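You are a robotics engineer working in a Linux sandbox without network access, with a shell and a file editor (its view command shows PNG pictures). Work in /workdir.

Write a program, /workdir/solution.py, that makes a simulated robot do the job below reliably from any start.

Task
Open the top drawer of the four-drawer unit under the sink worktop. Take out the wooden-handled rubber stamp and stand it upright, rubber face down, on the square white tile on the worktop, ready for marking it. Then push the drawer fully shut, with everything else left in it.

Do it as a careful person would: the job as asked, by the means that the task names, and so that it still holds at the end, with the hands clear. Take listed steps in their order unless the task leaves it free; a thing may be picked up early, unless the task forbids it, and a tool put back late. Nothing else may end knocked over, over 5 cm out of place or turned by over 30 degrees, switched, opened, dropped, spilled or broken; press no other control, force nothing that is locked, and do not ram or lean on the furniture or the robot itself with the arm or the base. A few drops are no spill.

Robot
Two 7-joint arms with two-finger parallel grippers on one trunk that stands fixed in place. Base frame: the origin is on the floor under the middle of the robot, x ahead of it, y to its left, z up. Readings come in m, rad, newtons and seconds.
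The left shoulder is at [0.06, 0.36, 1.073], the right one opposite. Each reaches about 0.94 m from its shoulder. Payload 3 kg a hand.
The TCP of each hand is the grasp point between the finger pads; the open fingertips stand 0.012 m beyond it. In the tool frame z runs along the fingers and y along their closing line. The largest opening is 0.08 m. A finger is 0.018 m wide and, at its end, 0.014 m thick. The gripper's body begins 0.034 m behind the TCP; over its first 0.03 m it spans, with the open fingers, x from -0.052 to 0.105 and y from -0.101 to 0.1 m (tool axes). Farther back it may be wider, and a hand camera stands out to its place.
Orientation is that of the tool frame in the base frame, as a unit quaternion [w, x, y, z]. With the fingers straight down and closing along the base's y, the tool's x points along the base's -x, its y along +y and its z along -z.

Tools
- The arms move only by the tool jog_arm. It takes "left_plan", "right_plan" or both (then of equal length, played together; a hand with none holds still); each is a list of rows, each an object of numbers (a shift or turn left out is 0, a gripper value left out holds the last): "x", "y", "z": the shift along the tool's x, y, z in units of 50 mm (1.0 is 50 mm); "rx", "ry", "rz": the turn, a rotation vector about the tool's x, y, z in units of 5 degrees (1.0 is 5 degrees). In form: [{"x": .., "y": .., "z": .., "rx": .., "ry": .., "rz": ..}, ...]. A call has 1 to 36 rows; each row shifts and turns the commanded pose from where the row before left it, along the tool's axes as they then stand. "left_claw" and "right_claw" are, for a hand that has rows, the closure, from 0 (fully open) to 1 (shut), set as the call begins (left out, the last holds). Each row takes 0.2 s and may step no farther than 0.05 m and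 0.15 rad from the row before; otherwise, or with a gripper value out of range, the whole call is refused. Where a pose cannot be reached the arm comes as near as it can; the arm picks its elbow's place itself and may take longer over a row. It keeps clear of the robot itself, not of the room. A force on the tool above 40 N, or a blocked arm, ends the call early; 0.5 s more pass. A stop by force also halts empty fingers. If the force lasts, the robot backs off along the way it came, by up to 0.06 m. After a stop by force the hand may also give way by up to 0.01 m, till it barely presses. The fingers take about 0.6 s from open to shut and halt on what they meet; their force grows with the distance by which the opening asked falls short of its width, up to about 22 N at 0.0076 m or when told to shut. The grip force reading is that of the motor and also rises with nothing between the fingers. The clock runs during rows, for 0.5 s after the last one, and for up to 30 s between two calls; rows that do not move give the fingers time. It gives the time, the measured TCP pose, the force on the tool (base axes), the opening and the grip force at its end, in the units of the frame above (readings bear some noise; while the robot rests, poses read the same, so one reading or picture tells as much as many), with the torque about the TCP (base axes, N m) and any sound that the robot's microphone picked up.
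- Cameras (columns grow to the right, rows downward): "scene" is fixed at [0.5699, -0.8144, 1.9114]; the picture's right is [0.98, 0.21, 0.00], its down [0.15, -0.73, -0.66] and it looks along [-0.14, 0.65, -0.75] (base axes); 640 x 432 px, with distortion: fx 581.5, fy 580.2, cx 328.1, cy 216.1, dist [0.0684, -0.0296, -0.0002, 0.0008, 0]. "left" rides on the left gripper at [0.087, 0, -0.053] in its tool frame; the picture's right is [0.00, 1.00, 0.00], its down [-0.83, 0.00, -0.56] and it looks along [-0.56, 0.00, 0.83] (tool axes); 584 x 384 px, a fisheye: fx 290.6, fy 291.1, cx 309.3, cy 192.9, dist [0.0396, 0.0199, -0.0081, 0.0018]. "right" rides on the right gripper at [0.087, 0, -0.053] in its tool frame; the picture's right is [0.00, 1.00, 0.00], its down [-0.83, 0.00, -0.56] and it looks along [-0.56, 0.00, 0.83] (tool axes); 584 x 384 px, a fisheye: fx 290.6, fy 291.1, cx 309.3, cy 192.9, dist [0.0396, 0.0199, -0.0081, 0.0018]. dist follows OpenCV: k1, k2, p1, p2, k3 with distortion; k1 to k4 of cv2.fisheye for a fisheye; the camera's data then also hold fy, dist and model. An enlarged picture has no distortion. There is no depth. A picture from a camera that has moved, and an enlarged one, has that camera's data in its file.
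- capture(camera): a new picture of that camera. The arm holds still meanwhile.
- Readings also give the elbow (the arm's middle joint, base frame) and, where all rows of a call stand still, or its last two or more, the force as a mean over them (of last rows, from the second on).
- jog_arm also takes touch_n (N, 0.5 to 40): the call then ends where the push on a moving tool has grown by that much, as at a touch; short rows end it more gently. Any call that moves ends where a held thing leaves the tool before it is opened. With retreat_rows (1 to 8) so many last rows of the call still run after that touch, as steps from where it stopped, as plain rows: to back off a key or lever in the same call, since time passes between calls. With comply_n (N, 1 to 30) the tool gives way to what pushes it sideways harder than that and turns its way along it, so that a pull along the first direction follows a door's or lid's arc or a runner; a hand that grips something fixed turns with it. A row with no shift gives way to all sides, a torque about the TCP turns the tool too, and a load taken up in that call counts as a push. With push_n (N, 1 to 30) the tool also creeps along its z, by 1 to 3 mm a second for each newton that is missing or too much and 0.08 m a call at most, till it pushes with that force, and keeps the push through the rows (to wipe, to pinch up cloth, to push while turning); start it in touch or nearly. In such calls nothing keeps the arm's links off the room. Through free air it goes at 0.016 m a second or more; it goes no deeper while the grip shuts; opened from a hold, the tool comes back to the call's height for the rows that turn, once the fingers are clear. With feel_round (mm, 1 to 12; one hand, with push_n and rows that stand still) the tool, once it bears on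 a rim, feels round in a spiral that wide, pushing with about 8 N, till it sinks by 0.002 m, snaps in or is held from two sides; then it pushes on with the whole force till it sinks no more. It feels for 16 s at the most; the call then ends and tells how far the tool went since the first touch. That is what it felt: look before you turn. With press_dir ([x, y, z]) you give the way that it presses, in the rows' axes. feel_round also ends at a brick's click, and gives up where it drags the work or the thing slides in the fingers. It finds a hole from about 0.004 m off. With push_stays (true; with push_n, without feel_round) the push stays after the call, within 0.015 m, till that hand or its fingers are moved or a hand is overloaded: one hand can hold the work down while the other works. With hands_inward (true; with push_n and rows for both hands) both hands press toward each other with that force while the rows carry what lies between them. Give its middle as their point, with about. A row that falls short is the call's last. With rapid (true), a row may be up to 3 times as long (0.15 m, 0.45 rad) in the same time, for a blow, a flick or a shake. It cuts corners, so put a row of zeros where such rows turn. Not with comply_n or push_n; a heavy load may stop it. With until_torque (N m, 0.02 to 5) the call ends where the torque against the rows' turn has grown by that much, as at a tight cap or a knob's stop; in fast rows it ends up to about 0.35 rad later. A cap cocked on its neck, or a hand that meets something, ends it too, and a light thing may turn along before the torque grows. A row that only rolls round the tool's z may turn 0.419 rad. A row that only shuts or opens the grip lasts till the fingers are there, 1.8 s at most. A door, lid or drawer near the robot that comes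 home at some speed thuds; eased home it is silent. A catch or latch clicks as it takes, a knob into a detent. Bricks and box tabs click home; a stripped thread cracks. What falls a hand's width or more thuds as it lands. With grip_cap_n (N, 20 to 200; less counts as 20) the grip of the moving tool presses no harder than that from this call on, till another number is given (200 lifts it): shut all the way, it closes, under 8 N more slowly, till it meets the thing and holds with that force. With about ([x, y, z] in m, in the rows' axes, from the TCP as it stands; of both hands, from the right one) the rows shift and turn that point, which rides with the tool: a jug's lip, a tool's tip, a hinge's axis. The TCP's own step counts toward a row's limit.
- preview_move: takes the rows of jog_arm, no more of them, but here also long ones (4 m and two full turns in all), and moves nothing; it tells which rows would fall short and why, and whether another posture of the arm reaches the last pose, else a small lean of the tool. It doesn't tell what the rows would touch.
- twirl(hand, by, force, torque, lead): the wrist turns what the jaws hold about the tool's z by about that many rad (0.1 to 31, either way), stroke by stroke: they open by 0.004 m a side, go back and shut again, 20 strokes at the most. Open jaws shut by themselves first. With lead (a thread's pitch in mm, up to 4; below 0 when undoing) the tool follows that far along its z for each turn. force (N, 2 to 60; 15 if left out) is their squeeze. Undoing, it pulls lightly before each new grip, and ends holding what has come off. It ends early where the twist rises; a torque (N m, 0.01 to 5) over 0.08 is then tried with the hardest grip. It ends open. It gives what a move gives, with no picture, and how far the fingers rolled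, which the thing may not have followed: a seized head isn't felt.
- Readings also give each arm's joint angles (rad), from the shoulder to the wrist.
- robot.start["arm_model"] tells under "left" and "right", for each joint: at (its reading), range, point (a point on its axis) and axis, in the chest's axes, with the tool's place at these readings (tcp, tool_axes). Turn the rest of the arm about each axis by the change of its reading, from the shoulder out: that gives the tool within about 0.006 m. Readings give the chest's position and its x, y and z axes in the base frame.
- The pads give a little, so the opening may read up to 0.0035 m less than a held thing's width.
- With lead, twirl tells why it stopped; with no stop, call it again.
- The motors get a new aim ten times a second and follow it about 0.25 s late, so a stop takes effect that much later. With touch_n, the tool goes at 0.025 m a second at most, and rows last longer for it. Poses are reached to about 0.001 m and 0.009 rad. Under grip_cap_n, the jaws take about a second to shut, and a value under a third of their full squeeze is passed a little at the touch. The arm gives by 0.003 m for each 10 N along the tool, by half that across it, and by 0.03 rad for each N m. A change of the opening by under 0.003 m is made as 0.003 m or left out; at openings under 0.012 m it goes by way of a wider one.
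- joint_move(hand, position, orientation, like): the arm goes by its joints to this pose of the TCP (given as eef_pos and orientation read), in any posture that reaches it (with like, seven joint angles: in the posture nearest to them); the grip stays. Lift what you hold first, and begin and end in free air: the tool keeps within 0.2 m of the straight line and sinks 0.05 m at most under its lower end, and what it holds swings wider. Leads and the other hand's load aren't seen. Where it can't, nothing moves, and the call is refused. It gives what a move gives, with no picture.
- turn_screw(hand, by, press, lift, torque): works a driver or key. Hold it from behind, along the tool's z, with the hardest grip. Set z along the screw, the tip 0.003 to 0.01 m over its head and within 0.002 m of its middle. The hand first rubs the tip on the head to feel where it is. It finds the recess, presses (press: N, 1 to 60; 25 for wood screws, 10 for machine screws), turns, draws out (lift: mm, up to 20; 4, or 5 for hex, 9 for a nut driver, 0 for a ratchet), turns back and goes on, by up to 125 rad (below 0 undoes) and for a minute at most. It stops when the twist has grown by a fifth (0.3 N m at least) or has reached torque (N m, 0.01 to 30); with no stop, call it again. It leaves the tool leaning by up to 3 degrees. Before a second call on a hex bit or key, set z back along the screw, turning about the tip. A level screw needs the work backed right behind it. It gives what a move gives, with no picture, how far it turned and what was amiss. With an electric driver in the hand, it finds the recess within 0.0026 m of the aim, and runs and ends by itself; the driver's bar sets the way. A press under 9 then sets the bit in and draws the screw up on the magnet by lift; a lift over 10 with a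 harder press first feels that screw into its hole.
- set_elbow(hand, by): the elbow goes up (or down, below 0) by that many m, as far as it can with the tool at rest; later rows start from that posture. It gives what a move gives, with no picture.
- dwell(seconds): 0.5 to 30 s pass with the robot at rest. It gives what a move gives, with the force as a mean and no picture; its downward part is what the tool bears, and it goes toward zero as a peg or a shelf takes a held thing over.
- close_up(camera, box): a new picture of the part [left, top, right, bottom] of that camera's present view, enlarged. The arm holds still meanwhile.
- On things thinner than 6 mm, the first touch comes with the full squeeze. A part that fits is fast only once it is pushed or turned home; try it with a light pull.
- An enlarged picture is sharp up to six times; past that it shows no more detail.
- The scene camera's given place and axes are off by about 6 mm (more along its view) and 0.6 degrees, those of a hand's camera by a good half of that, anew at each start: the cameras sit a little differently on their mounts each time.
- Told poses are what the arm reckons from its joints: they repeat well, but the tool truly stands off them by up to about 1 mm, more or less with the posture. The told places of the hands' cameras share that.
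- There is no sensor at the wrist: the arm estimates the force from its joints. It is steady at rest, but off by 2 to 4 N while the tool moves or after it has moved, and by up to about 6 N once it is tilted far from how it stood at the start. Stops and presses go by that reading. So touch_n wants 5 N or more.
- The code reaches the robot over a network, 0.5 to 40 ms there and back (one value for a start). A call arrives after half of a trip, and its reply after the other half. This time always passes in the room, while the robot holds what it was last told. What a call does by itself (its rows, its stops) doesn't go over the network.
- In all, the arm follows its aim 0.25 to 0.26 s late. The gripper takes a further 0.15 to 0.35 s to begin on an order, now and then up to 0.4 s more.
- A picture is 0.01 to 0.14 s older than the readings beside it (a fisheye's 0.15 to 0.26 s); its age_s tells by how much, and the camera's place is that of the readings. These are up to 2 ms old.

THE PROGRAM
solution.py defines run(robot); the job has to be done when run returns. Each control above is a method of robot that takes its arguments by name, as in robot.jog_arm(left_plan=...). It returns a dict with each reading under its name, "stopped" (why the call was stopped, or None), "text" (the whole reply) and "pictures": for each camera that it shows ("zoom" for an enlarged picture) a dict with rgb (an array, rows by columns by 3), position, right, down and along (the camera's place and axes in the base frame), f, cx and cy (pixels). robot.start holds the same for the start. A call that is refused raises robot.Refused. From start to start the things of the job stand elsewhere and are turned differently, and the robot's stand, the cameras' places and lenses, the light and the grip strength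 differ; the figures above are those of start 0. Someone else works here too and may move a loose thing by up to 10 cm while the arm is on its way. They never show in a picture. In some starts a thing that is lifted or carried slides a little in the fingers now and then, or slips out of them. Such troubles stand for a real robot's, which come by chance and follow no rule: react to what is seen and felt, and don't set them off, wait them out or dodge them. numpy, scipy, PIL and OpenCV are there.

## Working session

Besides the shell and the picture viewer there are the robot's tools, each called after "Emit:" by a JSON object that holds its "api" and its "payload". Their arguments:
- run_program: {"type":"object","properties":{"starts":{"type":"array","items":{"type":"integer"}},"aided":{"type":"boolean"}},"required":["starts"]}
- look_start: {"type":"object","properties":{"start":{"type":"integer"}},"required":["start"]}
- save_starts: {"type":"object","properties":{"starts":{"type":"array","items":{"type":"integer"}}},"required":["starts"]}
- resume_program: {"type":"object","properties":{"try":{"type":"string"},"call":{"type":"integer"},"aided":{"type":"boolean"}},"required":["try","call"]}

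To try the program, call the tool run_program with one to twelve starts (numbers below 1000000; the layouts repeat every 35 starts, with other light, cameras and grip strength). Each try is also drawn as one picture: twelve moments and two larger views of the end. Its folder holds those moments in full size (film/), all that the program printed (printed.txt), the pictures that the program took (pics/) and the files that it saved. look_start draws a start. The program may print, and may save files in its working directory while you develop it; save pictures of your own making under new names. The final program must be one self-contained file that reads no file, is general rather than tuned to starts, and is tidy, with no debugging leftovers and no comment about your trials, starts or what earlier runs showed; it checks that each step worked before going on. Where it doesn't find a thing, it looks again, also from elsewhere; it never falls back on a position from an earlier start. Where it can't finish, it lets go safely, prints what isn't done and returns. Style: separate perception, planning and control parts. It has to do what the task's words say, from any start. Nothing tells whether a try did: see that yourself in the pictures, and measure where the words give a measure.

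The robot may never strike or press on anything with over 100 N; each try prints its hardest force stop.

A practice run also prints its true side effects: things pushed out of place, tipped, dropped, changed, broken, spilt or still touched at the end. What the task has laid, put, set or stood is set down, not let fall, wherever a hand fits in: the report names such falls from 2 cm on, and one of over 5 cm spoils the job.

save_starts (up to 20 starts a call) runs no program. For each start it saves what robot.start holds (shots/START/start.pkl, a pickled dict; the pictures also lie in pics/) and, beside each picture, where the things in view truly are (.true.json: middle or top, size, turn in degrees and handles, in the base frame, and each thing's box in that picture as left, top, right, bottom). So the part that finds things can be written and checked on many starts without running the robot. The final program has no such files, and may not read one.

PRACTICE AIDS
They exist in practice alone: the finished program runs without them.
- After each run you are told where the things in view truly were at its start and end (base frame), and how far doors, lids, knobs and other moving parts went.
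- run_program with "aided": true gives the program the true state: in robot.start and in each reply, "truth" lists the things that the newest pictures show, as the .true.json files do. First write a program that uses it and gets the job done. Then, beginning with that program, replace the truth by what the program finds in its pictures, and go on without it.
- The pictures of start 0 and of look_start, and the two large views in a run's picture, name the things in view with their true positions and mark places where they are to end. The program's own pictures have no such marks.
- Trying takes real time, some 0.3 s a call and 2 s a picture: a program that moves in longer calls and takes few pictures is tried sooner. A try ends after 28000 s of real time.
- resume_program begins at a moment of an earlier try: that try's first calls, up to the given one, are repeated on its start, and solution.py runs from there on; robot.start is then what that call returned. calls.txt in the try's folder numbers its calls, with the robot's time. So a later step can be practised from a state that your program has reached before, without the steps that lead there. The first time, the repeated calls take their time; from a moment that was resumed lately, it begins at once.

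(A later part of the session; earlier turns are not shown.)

```bash
cd /workdir/dev && cat src/b3_things.py src/b4_stamp.py
```

```text
def find_opening(view, counter, about):
    """How far the drawer is out, from its handle's bright side near that opening; or None."""
    grid = Grid(counter, (-about - 0.06, min(-about + 0.06, 0.02)), (-0.135, 0.135), BAR_Z, 0.0005)
    colours, seen = view.sample(grid.points())
    drop = -np.gradient(blur(np.log(colours.mean(2) + 10), 1.5), axis=0) * shrunk(seen, 4)

    def across(near, far):
        return drop[:, (np.abs(grid.y) >= near) & (np.abs(grid.y) < far)].mean(1)

    middle = across(0.0, 0.06)
    score = np.minimum(middle, 2 * across(0.086, BAR_HALF - 0.003)) - np.maximum(across(0.11, 0.135), 0)
    if score.max() < 0.02:
        return None
    index, _ = peak_at((middle * (np.abs(grid.x - grid.x[score.argmax()]) < 0.002))[None])
    DBG.append(score.max())
    return BAR_RADIUS - grid.local(index[0], 0)[0]


def tile_clues(views, grid, hidden):
    """Layers over the worktop: the brightness slope's direction (two), plainness, and what is seen at all."""
    local = grid.local(*np.indices(grid.shape))
    brink = local[..., :2] < [0.008, WORKTOP_END + 0.008]
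    finer = grid.frame.out(grid.local(*np.indices(2 * np.array(grid.shape)) / 2 - 0.25))
    layers, weight = np.zeros((*grid.shape, 3), np.float32), np.zeros((*grid.shape, 1), np.float32)
    for view in views:
        colours, seen = view.sample(finer, hidden)
        colours = cv2.resize(colours, grid.shape[::-1], interpolation=cv2.INTER_AREA)
        seen = (shrunk(seen, 3)[::2, ::2] & (colours.min(2) < 252) & (local[..., 1] < SINK_RIM))[..., None]
        slope = np.dstack(np.gradient(blur(np.log(colours.mean(2) + 10), 0.5)))
        slope -= blur(np.clip(slope, -0.03, 0.03), 3)
        steepness = np.linalg.norm(slope, axis=2)
        plain = (steepness < 0.025) & (colours.min(2) > 0.45 * colours.max(2)) & (colours.max(2) > 50)
        layers += np.dstack([slope / (steepness[..., None] + 0.02), plain]) * seen
        weight += seen
    layers /= np.maximum(weight, 1)
    # The worktop's own edges are weak proof of a side, whatever the pictures show there.
    layers = np.where(brink.any(2, keepdims=True), np.dstack([0.25 * brink, np.ones(grid.shape)]), layers)
    return np.dstack([layers * (weight > 0), weight > 0]).astype(np.float32)


def find_tile(views, counter, expected=None, hidden=()):
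    """The pose of the tile's top; or None. Less proof is asked where it is expected.

    The tile is a plain, pale square that is brighter than what lies just outside its sides.
    """
    grid = Grid(counter, (-0.12, 0.62), (-0.37, 0.37), TILE_Z, 0.002)
    side = round(TILE_SIDE / grid.step)
    clues = tile_clues(views, grid, hidden)
    local = grid.local(*np.indices(grid.shape))
    belief = (box_distance(local, TILE_PLACES) <= 0).astype(np.float32)
    if expected is not None:
        belief *= 1 + 0.6 * (np.linalg.norm(local - counter.into(expected.p), axis=2) < 0.008)
    best = (0.38, None)
    for yaw in np.radians(np.arange(0, 90, 2.0)):
        turned, back = turned_raster(clues, yaw)
        slopes, plain, seen = turned[..., :2] @ about_z(yaw)[:2, :2], turned[..., 2], turned[..., 3]
        inner = (side - 9, side - 9)
        score = turned_raster(belief, yaw)[0] * (cv2.blur(plain, inner) + 0.05) / (cv2.blur(seen, inner) + 0.05)
        for axis, along in enumerate(((side - 3, 1), (1, side - 3))):
            share, rise = cv2.blur(seen, along), cv2.blur(slopes[..., axis], along)
            for sign in (1, -1):
                edge = np.maximum(sign * rise + 0.04 * (1 - share), 0) / (0.4 + 0.6 * share) + 0.02
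                edge = 0.9 * ndimage.maximum_filter1d(edge, 3, axis) + 0.1 * edge
                score *= np.roll(edge, sign * side // 2, axis) ** 0.25
        row, column = np.unravel_index(score.argmax(), score.shape)
        if score[row, column] > best[0]:
            middle = grid.local(*(back @ [column, row, 1])[::-1])
            best = (score[row, column], counter.times(level_pose(*middle, yaw)))
    DBG.append(best[0])
    return best[1]


class Clutter:
    """What stands on the worktop, as columns: all space that no view shows to be empty."""

    STEP = 0.01

    def __init__(self, views, counter):
        grid = Grid(counter, (-0.1, 0.7), (WORKTOP_END - 0.1, SINK_RIM + 0.1), WORKTOP_Z, 0.002)
        self.low = np.array([-0.2, WORKTOP_END - 0.2, WORKTOP_Z])
        cells = self.low + self.STEP * np.moveaxis(np.indices((84, 90, 45)), 0, -1)
        on_top = box_distance(cells * [1, 1, 0], ((0.01, WORKTOP_END + 0.01, -1), (0.62, SINK_RIM, 1))) <= 0
        empty = ~on_top
        for view in views:
            eye = counter.into(view.camera().p)
            below = cells[..., 2] < eye[2] - 0.05
            ground = eye + (cells[below] - eye) * (eye[2] - WORKTOP_Z) / (eye[2] - cells[below][:, 2:])
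            index = (ground[:, :2] - [grid.x[0], grid.y[0]]) / grid.step
            empty[below] |= ndimage.map_coordinates(self.bare(view, grid), index.T, order=0)
        filled = np.cumprod(~empty, axis=2).astype(bool)
        self.height = self.STEP * filled.sum(2)
        filled[..., 0] = False
        self.distances = ndimage.distance_transform_edt(~filled) * self.STEP

    @staticmethod
    def bare(view, grid):
        """Where a view shows the worktop itself, or the tile."""
        colours, seen = view.sample(grid.points())
        on_top = box_distance(grid.local(*np.indices(grid.shape)), WORKTOP) < 1e-6
        seen = shrunk(seen & on_top, 1)
        grey = blur(colours.mean(2), 1.0)
        around = ndimage.grey_closing(grey * seen, 55)
        tint = colours / (colours.sum(2, keepdims=True) + 1)
        usual = np.median(tint[seen], axis=0) if seen.any() else 0
        return seen & (grey > 0.87 * around) & (grey > 70) & (np.linalg.norm(tint - usual, axis=2) < 0.07)

    def distance(self, local):
        """Distance from points of the counter frame to the clutter."""
        index = np.moveaxis((local - self.low) / self.STEP, -1, 0)
        return ndimage.map_coordinates(self.distances, index, order=1, cval=1.0) - self.STEP / 2

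def white_of(view):
    """The tint that white things have in a view."""
    colours = view.rgb[view.usable() > 0].astype(np.float32) + 1
    colours = colours[colours.max(1) < 252]
    grey = colours.mean(1, keepdims=True)
    return np.median((colours / grey)[grey[:, 0] >= np.percentile(grey, 60)], axis=0)


def stamp_colours(colours, white):
    """How much each pixel looks like the stamp's wood, its knob and its rubber (0 to 1 each)."""
    red, green, blue = np.moveaxis(colours / white, -1, 0)
    warmth = (red - blue) / (red + blue + 20)
    hue = (green - blue) / np.maximum(red - blue, 1)
    hue = np.where(colours[..., 0] > 248, np.minimum(hue, 0.6), hue)       # overexposed wood turns yellow
    warm = np.clip((warmth - 0.07) / 0.1, 0, 1)
    wood = warm * np.clip((0.27 - np.abs(hue - 0.54)) / 0.08, 0, 1)
    rubber = warm * np.clip((0.4 - hue) / 0.1, 0, 1)
    grey = (red + green + blue) / 3
    neutral = np.abs(warmth) + np.abs(green - (red + blue) / 2) / (grey + 10) < 0.2
    dull = ndimage.grey_opening(grey, 15)       # without the gloss on the knob
    dark = np.clip((0.55 - dull / np.percentile(grey, 70)) / 0.2, 0, 1) * neutral
    return np.dstack([wood, dark * (1 - wood), rubber]).astype(np.float32)


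class StampPicture:
    """The part of a view round one place, to compare drawings of the stamp with."""

    SIZE, CELL = 220, 0.0008
    WOOD, KNOB, RUBBER, OTHER = range(1, 5)
    INKS = np.eye(5, 3, -1, np.float32)
    # The stamp's convex parts, from its face upward.
    PARTS = ((RUBBER, box_corners(STAMP_RUBBER)), (WOOD, box_corners(STAMP_BLOCK)),
             (OTHER, lathed(STAMP_NECK)), (KNOB, lathed(STAMP_KNOB)))

    def __init__(self, view, place, hidden=()):
        camera = view.camera()
        toward = camera.into(place)
        turn = Rotation.align_vectors([toward], [UP])[0].as_matrix()
        self.eye = Pose(camera.p, camera.R @ turn)
        self.focal = np.linalg.norm(toward) / self.CELL
        self.place = place
        colours, self.seen = view.sample(self.eye.p + self.rays(np.dstack(np.indices((self.SIZE,) * 2)[::-1])),
                                         [part for part in hidden if self.covers(*part)])
        self.likeness = stamp_colours(colours, white_of(view)) * self.seen[..., None]
        self.gain = (self.likeness - np.float32(0.5)) * self.seen[..., None]

    def rays(self, cells):
        flat = (np.asarray(cells, float) - self.SIZE / 2) / self.focal
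        return np.concatenate([flat, np.ones_like(flat[..., :1])], -1) @ self.eye.R.T

    def covers(self, frame, box):
        """Whether a box stands between the camera and the place's surroundings."""
        ends = self.place + box_corners(((-0.03, -0.03, 0.0), (0.03, 0.03, 0.0)))
        ends = ends[box_distance(frame.into(np.linspace(ends, self.place, 8)), box).min(0) > 0]
        return len(ends) > 0 and box_distance(frame.into(np.linspace(ends, self.eye.p, 80)), box).min() < 0

    def draw(self, stamp):
        """Which part of a stamp at that pose each cell shows, or 0."""
        canvas = np.zeros((self.SIZE, self.SIZE), np.uint8)
        eye, seen_from = stamp.into(self.eye.p), self.eye.inverse().times(stamp)

        def paint(kind, points):
            local = seen_from.out(points)
            cells = 16 * (local[:, :2] / local[:, 2:] * self.focal + self.SIZE / 2)
            cv2.fillConvexPoly(canvas, cv2.convexHull(np.round(cells).astype(np.int32)), kind, shift=4)

        for kind, points in sorted(self.PARTS, key=lambda part: -np.abs(part[1][:, 2] - eye[2]).min()):
            paint(kind, points)
            if kind == self.WOOD and eye[1] < STAMP_LABEL[0][1]:
                paint(self.OTHER, box_corners(STAMP_LABEL))
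        return canvas

    def score(self, stamp):
        return float(np.vdot(self.INKS[self.draw(stamp)], self.gain))

    def slide(self, stamp):
        """The best score for the stamp moved across its support, and its pose then."""
        reach = 32
        drawing = self.INKS[self.draw(stamp)[reach:-reach, reach:-reach]]
        _, best, _, corner = cv2.minMaxLoc(cv2.matchTemplate(self.gain, drawing, cv2.TM_CCORR))
        ray = self.rays(np.array(corner) - reach + self.SIZE / 2)
        return best, stamp.shifted(self.eye.p + ray * (self.place[2] - self.eye.p[2]) / ray[2] - self.place)

    def agreement(self, stamp):
        """How fully the picture bears out this pose, from 0 to 1."""
        drawing = self.draw(stamp)
        masks = np.dstack([drawing == kind for kind in (self.WOOD, self.KNOB, self.RUBBER)])
        cores = ndimage.minimum_filter(masks, (3, 3, 1)) & self.seen[..., None]
        around = ndimage.maximum_filter(masks, (25, 25, 1)) & ~ndimage.maximum_filter(drawing > 0, 3)[..., None]
        wood, dark, rubber = np.moveaxis(self.likeness, -1, 0)
        found = wood[cores[..., 0]].sum() + np.maximum(wood, rubber)[cores[..., 2]].sum()
        expected = cores[..., ::2].sum() + (self.likeness * around)[..., ::2].sum()
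        return min(found / max(expected, 150), 0.25 + dark[cores[..., 1]].sum() / max(cores[..., 1].sum(), 200))


def resting_poses(place, support):
    """The ways the stamp can rest on a level support with its block's middle over a place."""
    tips = [(0, 0), (90, 0), (-90, 0), (0, 90), (0, -90), (0, 106), (0, -106)]
    for tip, yaw in itertools.product(tips, np.radians(15) * np.arange(24)):
        turn = about_z(yaw) @ rotation(np.radians([*tip, 0]))
        depth = -(np.vstack([box_corners(STAMP_BLOCK), box_corners(STAMP_RUBBER)]) @ turn[2]).min()
        yield Pose(np.r_[(place - turn @ np.mean(STAMP_BLOCK, 0))[:2], support + depth], turn)


def fit_stamp(pictures, stamp, resting=True):
    """The pose near this one that suits the pictures best, and its score.

    A resting stamp only slides and turns on its support.
    """
    moves = np.eye(6)[[0, 1, 5]] if resting else np.eye(6)
    best = sum(picture.score(stamp) for picture in pictures)
    for step in (0.003, 0.0015, 0.0007, 0.0003):
        for _ in range(12):
            before = best
            for move in np.vstack([moves, -moves]) * step:
                pivot, turn = stamp.out(np.mean(STAMP_BLOCK, 0)), rotation(move[3:] / 0.035)
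                moved = Pose(pivot + move[:3] + turn @ (stamp.p - pivot), turn @ stamp.R)
                score = sum(picture.score(moved) for picture in pictures)
                if score > best:
                    best, stamp = score, moved
            if best == before:
                break
    return best, stamp


def find_stamp(view, support_at, hidden=()):
    """The stamp's pose in a view, and how well it agrees with the picture; or (None, 0).

    support_at tells for a pixel the height of the surface that it shows, or None.
    """
    warm = stamp_colours(blur(view.rgb, 1.0), white_of(view))[..., ::2].sum(2) * view.usable() > 0.6
    _, _, sizes, centres = cv2.connectedComponentsWithStats(warm.astype(np.uint8))
    best = (None, 0.0)
    for blob in 1 + np.argsort(-sizes[1:, cv2.CC_STAT_AREA])[:6]:
        support = support_at(centres[blob])
        if support is None:
            continue
        place = view.at_height(centres[blob], support + 0.018)
        area = sizes[blob, cv2.CC_STAT_AREA] * (np.linalg.norm(place - view.camera().p) / view.focal[0]) ** 2
        if area < 0.8e-4:
            continue
        picture = StampPicture(view, place, hidden)
        guesses = sorted((picture.slide(pose) for pose in resting_poses(place, support)), key=lambda g: -g[0])
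        _, stamp = max((fit_stamp([picture], pose) for _, pose in guesses[:4]), key=lambda fit: fit[0])
        best = max(best, (stamp, picture.agreement(stamp)), key=lambda found: found[1])
        if best[1] > 0.85:
            break
    return best


def reconcile(first, second):
    """The pose that suits two sightings of the stamp (each a pose and a picture); or None."""
    pictures = [first[1], second[1]]
    if np.linalg.norm(first[1].place - second[1].place) > 0.03:
        return None
    for resting, needed in ((True, 0.8), (False, 0.7)):
        _, stamp = max((fit_stamp(pictures, pose, resting) for pose, _ in (first, second)), key=lambda fit: fit[0])
        if min(picture.agreement(stamp) for picture in pictures) > needed:
            return stamp
    return None


def check_stamp(view, stamp, hidden):
    """The stamp's pose bettered by a new view, if it is still about where it was; or None."""
    picture = StampPicture(view, stamp.out(np.mean(STAMP_BLOCK, 0)), hidden)
    _, fitted = fit_stamp([picture], picture.slide(stamp)[1])
    near = np.linalg.norm(fitted.out(KNOB_HEIGHT * UP) - stamp.out(KNOB_HEIGHT * UP)) < 0.008
    return stamp.toward(fitted, 0.5) if near and picture.agreement(fitted) > 0.65 else None


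def stands_on(stamp, tile):
    """Whether the stamp is upright with all of its face well inside the tile."""
    corners = tile.into(stamp.out(box_corners(STAMP_BLOCK)))
    return stamp.R[2, 2] > 0.98 and np.abs(corners[:, :2]).max() < TILE_SIDE / 2 - 0.003
```

```bash
cd /workdir/dev && cat src/c1_arm.py src/c2_drawer.py
```

```text
# ======================================================================================
# Planning
# ======================================================================================

class Arm:
    """Kinematics of one arm, for many postures (rows of seven angles) at once."""

    REST = np.array([0.15, -0.3, 0.1, 2.1, 0.0, 1.3, 0.25])     # elbow up, fingers down
    BALL_RADII = np.array([0.075, 0.075, 0.085, 0.07, 0.07, 0.065, 0.05, 0.05, 0.048, 0.048, 0.048])
    PEDESTAL_RADII = np.array([0.08, 0.08, 0.08, 0.095, 0.11])

    def __init__(self, start, hand):
        model = start["arm_model"][hand]
        chest = Pose(np.array(start["chest position"], float), np.array(start["chest axes"], float).T)
        self.at = np.array(model["at"], float)
        self.low, self.high = np.array(model["range"], float).T
        self.pivots = chest.out(model["point"])
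        axes = np.array(model["axis"], float) @ chest.R.T
        self.axes = axes / np.linalg.norm(axes, axis=1, keepdims=True)
        u, _, vt = np.linalg.svd(np.array(model["tool_axes"], float).T)
        self.tool = chest.times(Pose(np.array(model["tcp"], float), u @ vt))
        self.shoulder = self.pivots[1]

    def forward(self, q):
        """TCP positions, tool axes, and each joint's pivot and axis."""
        turn, shift = np.tile(np.eye(3), (len(q), 1, 1)), np.zeros((len(q), 3))
        pivots, axes = [], []
        for joint in range(7):
            pivots.append(turn @ self.pivots[joint] + shift)
            axes.append(turn @ self.axes[joint])
            turn = turn @ rotation(np.outer(q[:, joint] - self.at[joint], self.axes[joint]))
            shift = pivots[-1] - turn @ self.pivots[joint]
        return turn @ self.tool.p + shift, turn @ self.tool.R, np.stack(pivots, 1), np.stack(axes, 1)

    def solve(self, poses, q, rounds=12, ease=0.0):
        """Postures near q for these poses, and which of them arrive.

        With ease, the spare freedom is used to get the joints away from their ends.
        """
        p, R = np.array([pose.p for pose in poses]), np.array([pose.R for pose in poses])
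        q = np.array(np.broadcast_to(q, (len(p), 7)), float)
        middle, half = (self.low + self.high) / 2, (self.high - self.low) / 2
        for done in range(rounds + 1):
            tcp, tool, pivots, axes = self.forward(q)
            error = np.hstack([p - tcp, 0.3 * rotation_vector(R @ tool.transpose(0, 2, 1))])
            if done == rounds:
                break
            columns = np.concatenate([np.cross(axes, tcp[:, None] - pivots), 0.3 * axes], 2)
            jacobian = columns.transpose(0, 2, 1)
            inverse = columns @ np.linalg.inv(jacobian @ columns + 2e-4 * np.eye(6))
            step = (inverse @ error[..., None])[..., 0]
            if ease and done < rounds - 8:
                wish = -ease * ((q - middle) / half) ** 5 / half
                wish[:, 2] -= 0.1 * q[:, 2]
                step += wish - (inverse @ jacobian @ wish[..., None])[..., 0]
            step *= np.minimum(1, 0.4 / np.maximum(np.abs(step).max(1, keepdims=True), 1e-9))
            q = np.clip(q + step, self.low, self.high)
        return q, np.linalg.norm(error, axis=1) < 0.001

    def settle(self, poses, seeds=()):
        """The freest elbow-up posture found for each pose, and its freedom (below 0: none)."""
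        best, most = np.tile(self.REST, (len(poses), 1)), np.full(len(poses), -1.0)
        rolled = [self.REST + roll * np.eye(7)[6] for roll in (1.0, -2.4)]
        for seed in (*seeds, *rolled):
            q, arrived = self.solve(poses, seed, rounds=40, ease=1.0)
            freedom = np.where(arrived & (np.abs(q[:, 2]) < 1.3), self.freedom(q), -1.0)
            better = freedom > most + 0.02
            best[better], most[better] = q[better], freedom[better]
        return best, most

    def freedom(self, q):
        """Angle left to the nearest joint end, or to the elbow's full stretch."""
        return np.minimum(np.minimum(q - self.low, self.high - q).min(1), q[:, 3] - 0.47)

    def balls(self, q):
        """Centres of balls (of BALL_RADII) that cover the links, from shoulder to flange."""
        tcp, tool, pivots, axes = self.forward(q)
        shoulder, upper, elbow, wrist = (pivots[:, joint] for joint in (1, 2, 3, 4))
        forearm = axes[:, 4] * np.sign(np.sum(axes[:, 4] * (elbow - wrist), 1, keepdims=True))
        return np.stack([(shoulder + upper) / 2, 0.15 * shoulder + 0.85 * upper, elbow,
                         wrist + 0.26 * forearm, wrist + 0.14 * forearm, wrist,
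                         wrist + 0.06 * axes[:, 5], wrist - 0.06 * axes[:, 5],
                         *(tcp - back * tool[:, :, 2] for back in (0.245, 0.19, 0.14))], 1)

    def pedestal(self, q):
        """Centres of balls (of PEDESTAL_RADII) that cover the arm's shoulder and foot."""
        barrel = 0.06 * self.forward(q)[3][:, 1]
        column = (np.broadcast_to(-depth * UP, barrel.shape) for depth in (0.09, 0.18, 0.27))
        return self.shoulder + np.stack([barrel, -barrel, *column], 1)


class Room:
    """The counter with its drawer and clutter, as obstacles."""

    UNSURVEYED = (((0.0, WORKTOP_END, 0.9), (0.63, 1.6, 1.02)), ((0.35, WORKTOP_END, 0.9), (0.63, 1.6, 1.15)))

    def __init__(self, counter, opening=0.0, clutter=None):
        self.counter, self.opening, self.clutter = counter, opening, clutter

    def opened(self, opening):
        return Room(self.counter, opening, self.clutter)

    def distance(self, points, handle=True):
        """Distance from points of the base frame to the nearest obstacle."""
        local = self.counter.into(points).astype(np.float32)
        drawer = (*DRAWER_BODY, DRAWER_BOTTOM, *([DRAWER_HANDLE] if handle else []))
        boxes = [*FITTINGS, *(slid_out(box, self.opening) for box in drawer)]
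        if self.clutter is None:
            return np.min([box_distance(local, box) for box in (*boxes, *self.UNSURVEYED)], 0)
        return np.minimum(np.min([box_distance(local, box) for box in boxes], 0), self.clutter.distance(local))

    def screens(self):
        """The (frame, box) pairs that can hide what lies in the drawer."""
        return [(self.counter, box) for box in (WORKTOP, *(slid_out(box, self.opening) for box in DRAWER_BODY))]

    def level_under(self, point, tile):
        """The height of the tile, worktop or drawer floor under a point; or None."""
        x, y, z = self.counter.into(point)
        if z > WORKTOP_Z - 0.02 and x > 0 and WORKTOP_END < y < SINK_RIM + 0.05:
            return TILE_Z if np.abs(tile.into(point)[:2]).max() < TILE_SIDE / 2 else WORKTOP_Z
        if DRAWER_FRONT < x + self.opening < DRAWER_BOTTOM[1][0] and abs(y) < DRAWER_HALF + 0.005:
            return DRAWER_FLOOR
        return None

    def support_at(self, view, pixel, tile):
        """The height of what bears a low thing seen at that pixel; or None."""
        for height in (WORKTOP_Z, DRAWER_FLOOR):
            level = self.level_under(view.at_height(pixel, height + 0.015), tile)
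            if level is not None and abs(level - height) < 0.02:
                return level
        return None


# A tool pose with the posture to hold it in.
Target = namedtuple("Target", "pose q")
# A way to hold the handle: which finger is on top, the hand's yaw, its place along the
# bar, and its pitch once the drawer is well out.
Hold = namedtuple("Hold", "hand side yaw along pitch")
# A way to slide the drawer from one opening to another.
Stroke = namedtuple("Stroke", "cost hold first last entry")
# A way to take the stamp: the grip's pose, the stamp in the tool's frame, the way in.
Pick = namedtuple("Pick", "cost hand tilt grip held entry")

READY_GAP = 0.038       # the fingers' opening round the handle or the knob
ROLL_OPENING = 0.09     # from here outward the hand on the handle may be pitched
CARRY_Z = 0.97          # the lowest that the stamp's face is carried
HOVER = 0.07            # over a grip or a set-down, for a last look


def knob_grips():
    """((lean, cant), tool pose in the stamp's frame) for grips all round the knob."""
    tilts = [*itertools.product((0.0, 0.15, -0.15, 0.3, -0.3, 0.45, -0.45), (0.0, 0.15, -0.15, 0.3, -0.3, 0.42, -0.42)),
             *((lean, 0.0) for lean in (-0.6, -0.8, -1.0, -1.2))]
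    for spin, tilt in itertools.product(np.radians(10) * np.arange(36), tilts):
        axes = fingers_down(spin, *tilt)
        yield tilt, Pose(KNOB_HEIGHT * UP - (PAD_AHEAD + 0.002) * axes[:, 2], axes)


KNOB_GRIPS = list(knob_grips())


class Candidates:
    """Paths of one arm, followed pose by pose side by side. Each keeps its worst margins."""

    def __init__(self, planner, hand, q, alive):
        self.planner, self.hand, self.q = planner, hand, np.array(q)
        self.alive = np.array(alive)
        self.freedom, self.hand_room, self.arm_room = np.full((3, len(self.q)), np.inf)

    def step(self, poses, room=None, handle=True, held=None):
        live = np.flatnonzero(self.alive)
        if len(live) == 0:
            return
        planner, arm, poses = self.planner, self.planner.arms[self.hand], [poses[i] for i in live]
        q, arrived = arm.solve(poses, self.q[live], rounds=16, ease=0.5)
        self.q[live] = q
        for worst, margin in ((self.freedom, np.where(arrived, arm.freedom(q), -1.0)),
                              (self.hand_room, planner.hand_clearance(poses, READY_GAP, room, handle, held)),
                              (self.arm_room, planner.arm_clearance(self.hand, poses, q, room))):
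            worst[live] = np.minimum(worst[live], margin)
        self.alive &= (self.freedom > 0.1) & (self.hand_room > 0.004) & (self.arm_room > 0.015)

    def costs(self, wanted_room):
        risk = (2 * np.maximum(0.5 - self.freedom, 0) + 2 * np.maximum(1 - self.hand_room / wanted_room, 0) ** 2
                + 20 * np.maximum(0.06 - self.arm_room, 0))
        return np.where(self.alive, risk, np.inf)


class Planner:
    """Chooses tool poses, postures and paths. It reads the robot's state and moves nothing.

    One arm works at a time, with the other one parked.
    """

    def __init__(self, start, state):
        self.arms = {hand: Arm(start, hand) for hand in HANDS}
        self.state = state
        self.room = None
        self.body = np.vstack([box_surface(PALM, 0.006, True), *(box_surface(box, 0.025) for box in HAND_BODY)])
        self.parked = {hand: self.home(hand, 0.8) for hand in HANDS}

    # ---- clearances ----

    def hand_clearance(self, poses, gap, room=None, handle=True, held=None):
        """Clearance from the room of the hand, and of the stamp if it is held."""
        parts = [self.body, *(box_surface(box, 0.01, True) for box in finger_boxes(gap))]
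        if held is not None:
            parts.append(held.out(box_surface(STAMP_BLOCK, 0.02)))
        local = np.vstack(parts)
        return (room or self.room).distance(np.array([pose.out(local) for pose in poses]), handle).min(1)

    def arm_clearance(self, hand, poses, q, room=None, beside=None):
        """Clearance of the links from the room, and of links and hand from the robot itself."""
        arm, other, radii = self.arms[hand], self.arms[other_hand(hand)], Arm.BALL_RADII
        beside = beside or self.parked[other_hand(hand)]
        balls = arm.balls(q)
        corners = np.vstack([box_corners(box) for box in (*HAND_BODY, *finger_boxes(MAX_GAP))])
        points = np.concatenate([balls, [pose.out(corners) for pose in poses]], 1)
        sizes = np.r_[radii, np.zeros(len(corners))]
        least = np.min([(box_distance(points, box) - sizes).min(1) for box in ROBOT_BODY], 0)
        theirs = np.vstack([other.balls(beside.q[None])[0], other.pedestal(beside.q[None])[0],
                            beside.pose.out([[0.0, 0.0, -0.06]])])
        gaps = np.linalg.norm(points[:, :, None] - theirs, axis=3) - np.r_[radii, Arm.PEDESTAL_RADII, 0.12]
        least = np.minimum(least, (gaps.min(2) - sizes).min(1))
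        gaps = np.linalg.norm(points[:, 5:, None] - arm.pedestal(q)[:, None], axis=3) - Arm.PEDESTAL_RADII
        least = np.minimum(least, (gaps.min(2) - sizes[5:]).min(1))
        room = room or self.room
        return np.minimum(least, (room.distance(balls) - radii).min(1)) if room else least

    def clearance(self, hand, poses, q, gap=MAX_GAP, beside=None):
        least = self.arm_clearance(hand, poses, q, beside=beside)
        return np.minimum(least, self.hand_clearance(poses, gap)) if self.room else least

    # ---- moves through free air ----

    def here(self, hand):
        return Target(self.state.tool(hand), self.state.joints(hand))

    def home(self, hand, outward=0.0, lean=0.0):
        """A pose high in front of the arm's own shoulder, swung outward by that angle."""
        shoulder = self.arms[hand].shoulder
        yaw = outward * np.sign(shoulder[1])
        pose = Pose(shoulder + about_z(yaw) @ [0.33, 0.0, 0.22], fingers_down(yaw, lean))
        return Target(pose, self.arms[hand].settle([pose])[0][0])

    def sweep_clearance(self, hand, first, last):
        """Least clearance while the joints go evenly from one posture to another."""
        q = np.linspace(first, last, 16)[1:]
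        tcp, tool, _, _ = self.arms[hand].forward(q)
        return self.clearance(hand, list(map(Pose, tcp, tool)), q, self.state.gap(hand),
                              self.here(other_hand(hand))).min()

    def routes(self, hand, goal):
        """Lists of targets that take the arm by its joints to the goal, clear of everything."""
        here = self.here(hand)
        ends = self.clearance(hand, [here.pose, goal.pose], np.array([here.q, goal.q]), self.state.gap(hand),
                              self.here(other_hand(hand)))
        needed = min(0.03, max(ends.min() - 0.003, 0.005))

        def above(target):
            pose = target.pose.shifted([-0.03, 0.0, 0.12])
            q, arrived = self.arms[hand].solve([pose], target.q, rounds=20)
            return Target(pose, q[0]) if arrived[0] else None

        leave, arrive, home = above(here), above(goal), self.home(hand)
        for stops in ([], [leave], [arrive], [leave, arrive], [home], [leave, home], [home, arrive],
                      [leave, home, arrive]):
            chain = [here, *stops, goal]
            if all(stop is not None for stop in stops) and all(
                    self.sweep_clearance(hand, a.q, b.q) > needed for a, b in zip(chain, chain[1:])):
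                yield [stop for a, b in zip(chain, chain[1:]) for stop in self.short_swings(hand, a, b)]

    def short_swings(self, hand, first, last):
        """Targets along the joints' even way, so close together that the tool goes nearly straight."""
        count = int(np.ceil(max(np.abs(last.q - first.q)[:6].max() / 1.1, 1.0)))
        q = np.linspace(first.q, last.q, count + 1)
        tcp, tool, _, _ = self.arms[hand].forward(q)
        return [*map(Target, map(Pose, tcp[1:-1], tool[1:-1]), q[1:-1]), last]

    def looks(self, hand, point, distance, azimuth, zenith, roll=0.0):
        """Targets that aim the hand's camera at a point, the nearest to the wished view first.

        The camera looks along the azimuth and leans by zenith from straight down.
        """
        wishes, poses = [], []
        for farther, aside, flatter, rolled in itertools.product(
                (0.0, 0.06, 0.13, 0.22), (0.0, 0.3, -0.3, 0.6, -0.6), (0.0, 0.2, -0.2, 0.4, 0.6), (0.0, 0.35, -0.35)):
            axes = (about_z(azimuth + aside) @ rotation([0.0, -zenith - flatter, 0.0])
                    @ np.array([[0.0, 1.0, 0.0], [1.0, 0.0, 0.0], [0.0, 0.0, -1.0]]) @ about_z(roll + rolled))
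            camera = Pose(point - (distance + farther) * axes[:, 2], axes)
            poses.append(camera.times(self.state.camera_on_tool[hand].inverse()))
            wishes.append(5 * farther + abs(aside) + 1.5 * abs(flatter) + 1.2 * abs(rolled))
        q, freedom = self.arms[hand].settle(poses)
        cost = np.array(wishes) + 2 * np.maximum(0.35 - freedom, 0)
        for i in np.argsort(cost):
            if freedom[i] > 0.15 and self.clearance(hand, [poses[i]], q[[i]])[0] > 0.04:
                yield Target(poses[i], q[i])

    def bearing(self, hand, point):
        """The azimuth of a point as seen from the arm's shoulder."""
        return heading(point - self.arms[hand].shoulder)

    def nearer_first(self, point):
        return sorted(HANDS, key=lambda hand: np.linalg.norm(point - self.arms[hand].shoulder))

    # ---- the drawer ----

    def handle_pose(self, hold, opening, pitched):
        """The tool pose that holds the handle with the drawer open by so much.

        The worktop's edge allows only a level hand on the shut drawer. Farther out the hand
        may be pitched about the bar, which keeps it off the robot's own platform.
        """
        level = np.array([[0.0, 0.0, 1.0], [hold.side, 0.0, 0.0], [0.0, hold.side, 0.0]])
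        axes = rotation([0.0, max(hold.pitch * pitched, 0.08), 0.0]) @ about_z(hold.yaw) @ level
        grip = np.array([-opening, hold.along, BAR_Z])
        return self.room.counter.times(Pose(grip - PAD_AHEAD * axes[:, 2], axes))

    def handle_approach(self, hold, opening):
        """The poses from free air down to the handle."""
        grip = self.handle_pose(hold, opening, opening > ROLL_OPENING)
        back = grip.shifted(-np.interp(opening, (0.0, 0.1), (0.065, 0.035)) * grip.R[:, 2])
        above = back.shifted(np.interp(opening, (0.0, 0.15), (0.2, 0.11)) * UP)
        return [above, above.toward(back, 0.5), back, grip]

    @staticmethod
    def legs(first, last):
        """A stroke's straight parts: (from, to, whether the hand is pitched)."""
        if (first > ROLL_OPENING) == (last > ROLL_OPENING):
            return [(first, last, first > ROLL_OPENING)]
        return [(first, ROLL_OPENING, first > ROLL_OPENING), (ROLL_OPENING, last, last > ROLL_OPENING)]

    def stroke_poses(self, hold, first, last):
        """(opening, pose) all the way from the entry, through the slide, back to free air."""
        return [*((first, pose) for pose in self.handle_approach(hold, first)[:-1]),
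                *((opening, self.handle_pose(hold, opening, pitched))
                  for begin, end, pitched in self.legs(first, last) for opening in np.linspace(begin, end, 4)),
                *((last, pose) for pose in self.handle_approach(hold, last)[-2::-1])]

    def widest_opening(self):
        """How far the drawer can come out without nearing the robot's platform."""
        corners = np.vstack([box_corners(DRAWER_PANEL), box_corners(DRAWER_HANDLE)])
        spare = self.room.counter.out(corners)[:, 0].min() - ROBOT_BODY[0][1][0] - 0.04
        return min(spare / self.room.counter.R[0, 0], 0.42)

    def strokes(self, lasts):
        """The ways to slide the drawer to one of these openings, the best first. The first is wished."""
        found, first = [], self.room.opening
        seeds = [[1.0, 0.7, -0.1, 2.0, -2.0, 1.2, roll] for roll in (1.3, -1.7)]
        for hand, last in itertools.product(HANDS, lasts):
            if last > self.widest_opening():
                continue
            holds = [Hold(hand, *choice) for choice in itertools.product(
                (1, -1), (0.0, 0.22, -0.22, 0.44, -0.44), (0.0, 0.045, -0.045), (0.0, 0.5, 0.8))]
            stages = list(zip(*(self.stroke_poses(hold, first, last) for hold in holds)))
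            q, freedom = self.arms[hand].settle([pose for _, pose in stages[3]], seeds)
            for stage in stages[2::-1]:
                q, _ = self.arms[hand].solve([pose for _, pose in stage], q)
            paths = Candidates(self, hand, q, freedom > 0)
            for stage in stages:
                paths.step([pose for _, pose in stage], self.room.opened(stage[0][0]), handle=False)
            for i, (hold, risk) in enumerate(zip(holds, paths.costs(0.016))):
                cost = risk + 0.4 * abs(hold.yaw) + 2 * abs(hold.along) + 0.2 * hold.pitch + 30 * abs(last - lasts[0])
                found.append(Stroke(cost, hold, first, last, Target(stages[0][i][1], q[i])))
        return best_first(found)

    # ---- the stamp ----

    @staticmethod
    def over(grip, height):
        """The pose from which the open fingers slide down to a grip, on either side of the knob."""
        closing = grip.R[:, 1]
        way = UP - closing[2] * closing
        return grip.shifted(min(height, HOVER) * way / way[2] + max(height - HOVER, 0.0) * UP)

    def picks(self, hand, stamp):
        """The ways this hand can come down on the stamp's knob, the best first."""
        ways = [(tilt, stamp.times(relative), relative.inverse()) for tilt, relative in KNOB_GRIPS]
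        ways = [way for way in ways if abs(way[1].R[2, 1]) < 0.45 and way[1].R[2, 2] < -0.3]
        ways = list(itertools.compress(ways, self.hand_clearance([way[1] for way in ways], READY_GAP) > 0.004))
        if not ways:
            return []
        q, freedom = self.arms[hand].settle([way[1] for way in ways])
        paths = Candidates(self, hand, q, freedom > 0)
        rise = max(CARRY_Z + KNOB_HEIGHT - stamp.out(KNOB_HEIGHT * UP)[2], 0.1)
        for height in (0.0, 0.015, 0.035, HOVER, (HOVER + rise) / 2, rise):
            entries = [self.over(way[1], height) for way in ways]
            paths.step(entries)
        return best_first(
            Pick(risk + 0.4 * abs(lean) + max(lean - 0.2, 0) + 1.5 * abs(cant), hand, (lean, cant), grip, held,
                 Target(entry, posture))
            for risk, ((lean, cant), grip, held), entry, posture in zip(paths.costs(0.02), ways, entries, paths.q))

    def carries(self, hand, begin, held, goal):
        """Paths that take the held stamp from a target to hover upright over a point, the best first."""
        axis = begin.pose.R @ held.R[:, 2]
        righted = Rotation.align_vectors([UP], [axis])[0].as_matrix() @ begin.pose.R
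        routes, wishes = [], []
        for turn, height in itertools.product(np.radians(15) * np.arange(-14, 15), (0.0, 0.04, 0.09)):
            axes = about_z(turn) @ righted
            end = Pose(goal - axes @ held.p, axes)
            level = end.p[2] + CARRY_Z + height - goal[2]
            first, last = np.r_[begin.pose.p[:2], level], np.r_[end.p[:2], level]
            routes.append([Pose(first, begin.pose.R).toward(Pose(first, righted), 0.5),
                           *(Pose(first + share * (last - first), about_z(share * turn) @ righted)
                             for share in np.linspace(0, 1, 8)),
                           end.shifted(HOVER * UP), end.shifted(0.03 * UP), end])
            wishes.append(0.1 * abs(turn) + 4 * height)
        paths = Candidates(self, hand, np.tile(begin.q, (len(routes), 1)),
                           self.hand_clearance([route[-1] for route in routes], READY_GAP) > 0.01)
        for number, stage in enumerate(zip(*routes)):
            paths.step(stage, held=held if number < len(routes[0]) - 2 else None)
        return best_first([(risk + wish, route[:-2]) for risk, wish, route in zip(paths.costs(0.03), wishes, routes)])

    def transfers(self, stamp, goal):
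        """The picks after which the arm can take the stamp to a point, the best first."""
        found = []
        for hand in HANDS:
            set_down = {}
            for pick in self.picks(hand, level_pose(*goal, 0.0)):
                set_down.setdefault(pick.tilt, pick.cost)
            if set_down:
                found += [(pick.cost + set_down.get(pick.tilt, np.inf), pick) for pick in self.picks(hand, stamp)]
        return (pick for _, pick in best_first(found)[:24] if self.carries(pick.hand, pick.entry, pick.held, goal))

    def resting_places(self, tile):
        """Free points of the worktop to stand the stamp on between two grips, the roomiest first."""
        xs, ys = np.meshgrid(np.arange(0.08, 0.2, 0.02), np.arange(WORKTOP_END + 0.08, SINK_RIM - 0.08, 0.02))
        local = np.stack([xs.ravel(), ys.ravel(), np.full(xs.size, WORKTOP_Z)], 1)
        points = self.room.counter.out(local)
        room = np.minimum(self.room.clutter.distance(local + 0.03 * UP), np.linalg.norm(points - tile.p, axis=1) - 0.07)
        chosen = []
        for i in np.argsort(0.3 * local[:, 0] + 0.1 * np.abs(local[:, 1]) - np.minimum(room, 0.13)):
            if room[i] > 0.045 and all(np.linalg.norm(points[i] - point) > 0.07 for point in chosen):
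                chosen.append(points[i])
        return chosen


def best_first(options):
    """The options whose cost, their first item, is finite; the cheapest first."""
    return sorted((option for option in options if np.isfinite(option[0])), key=lambda option: option[0])
```

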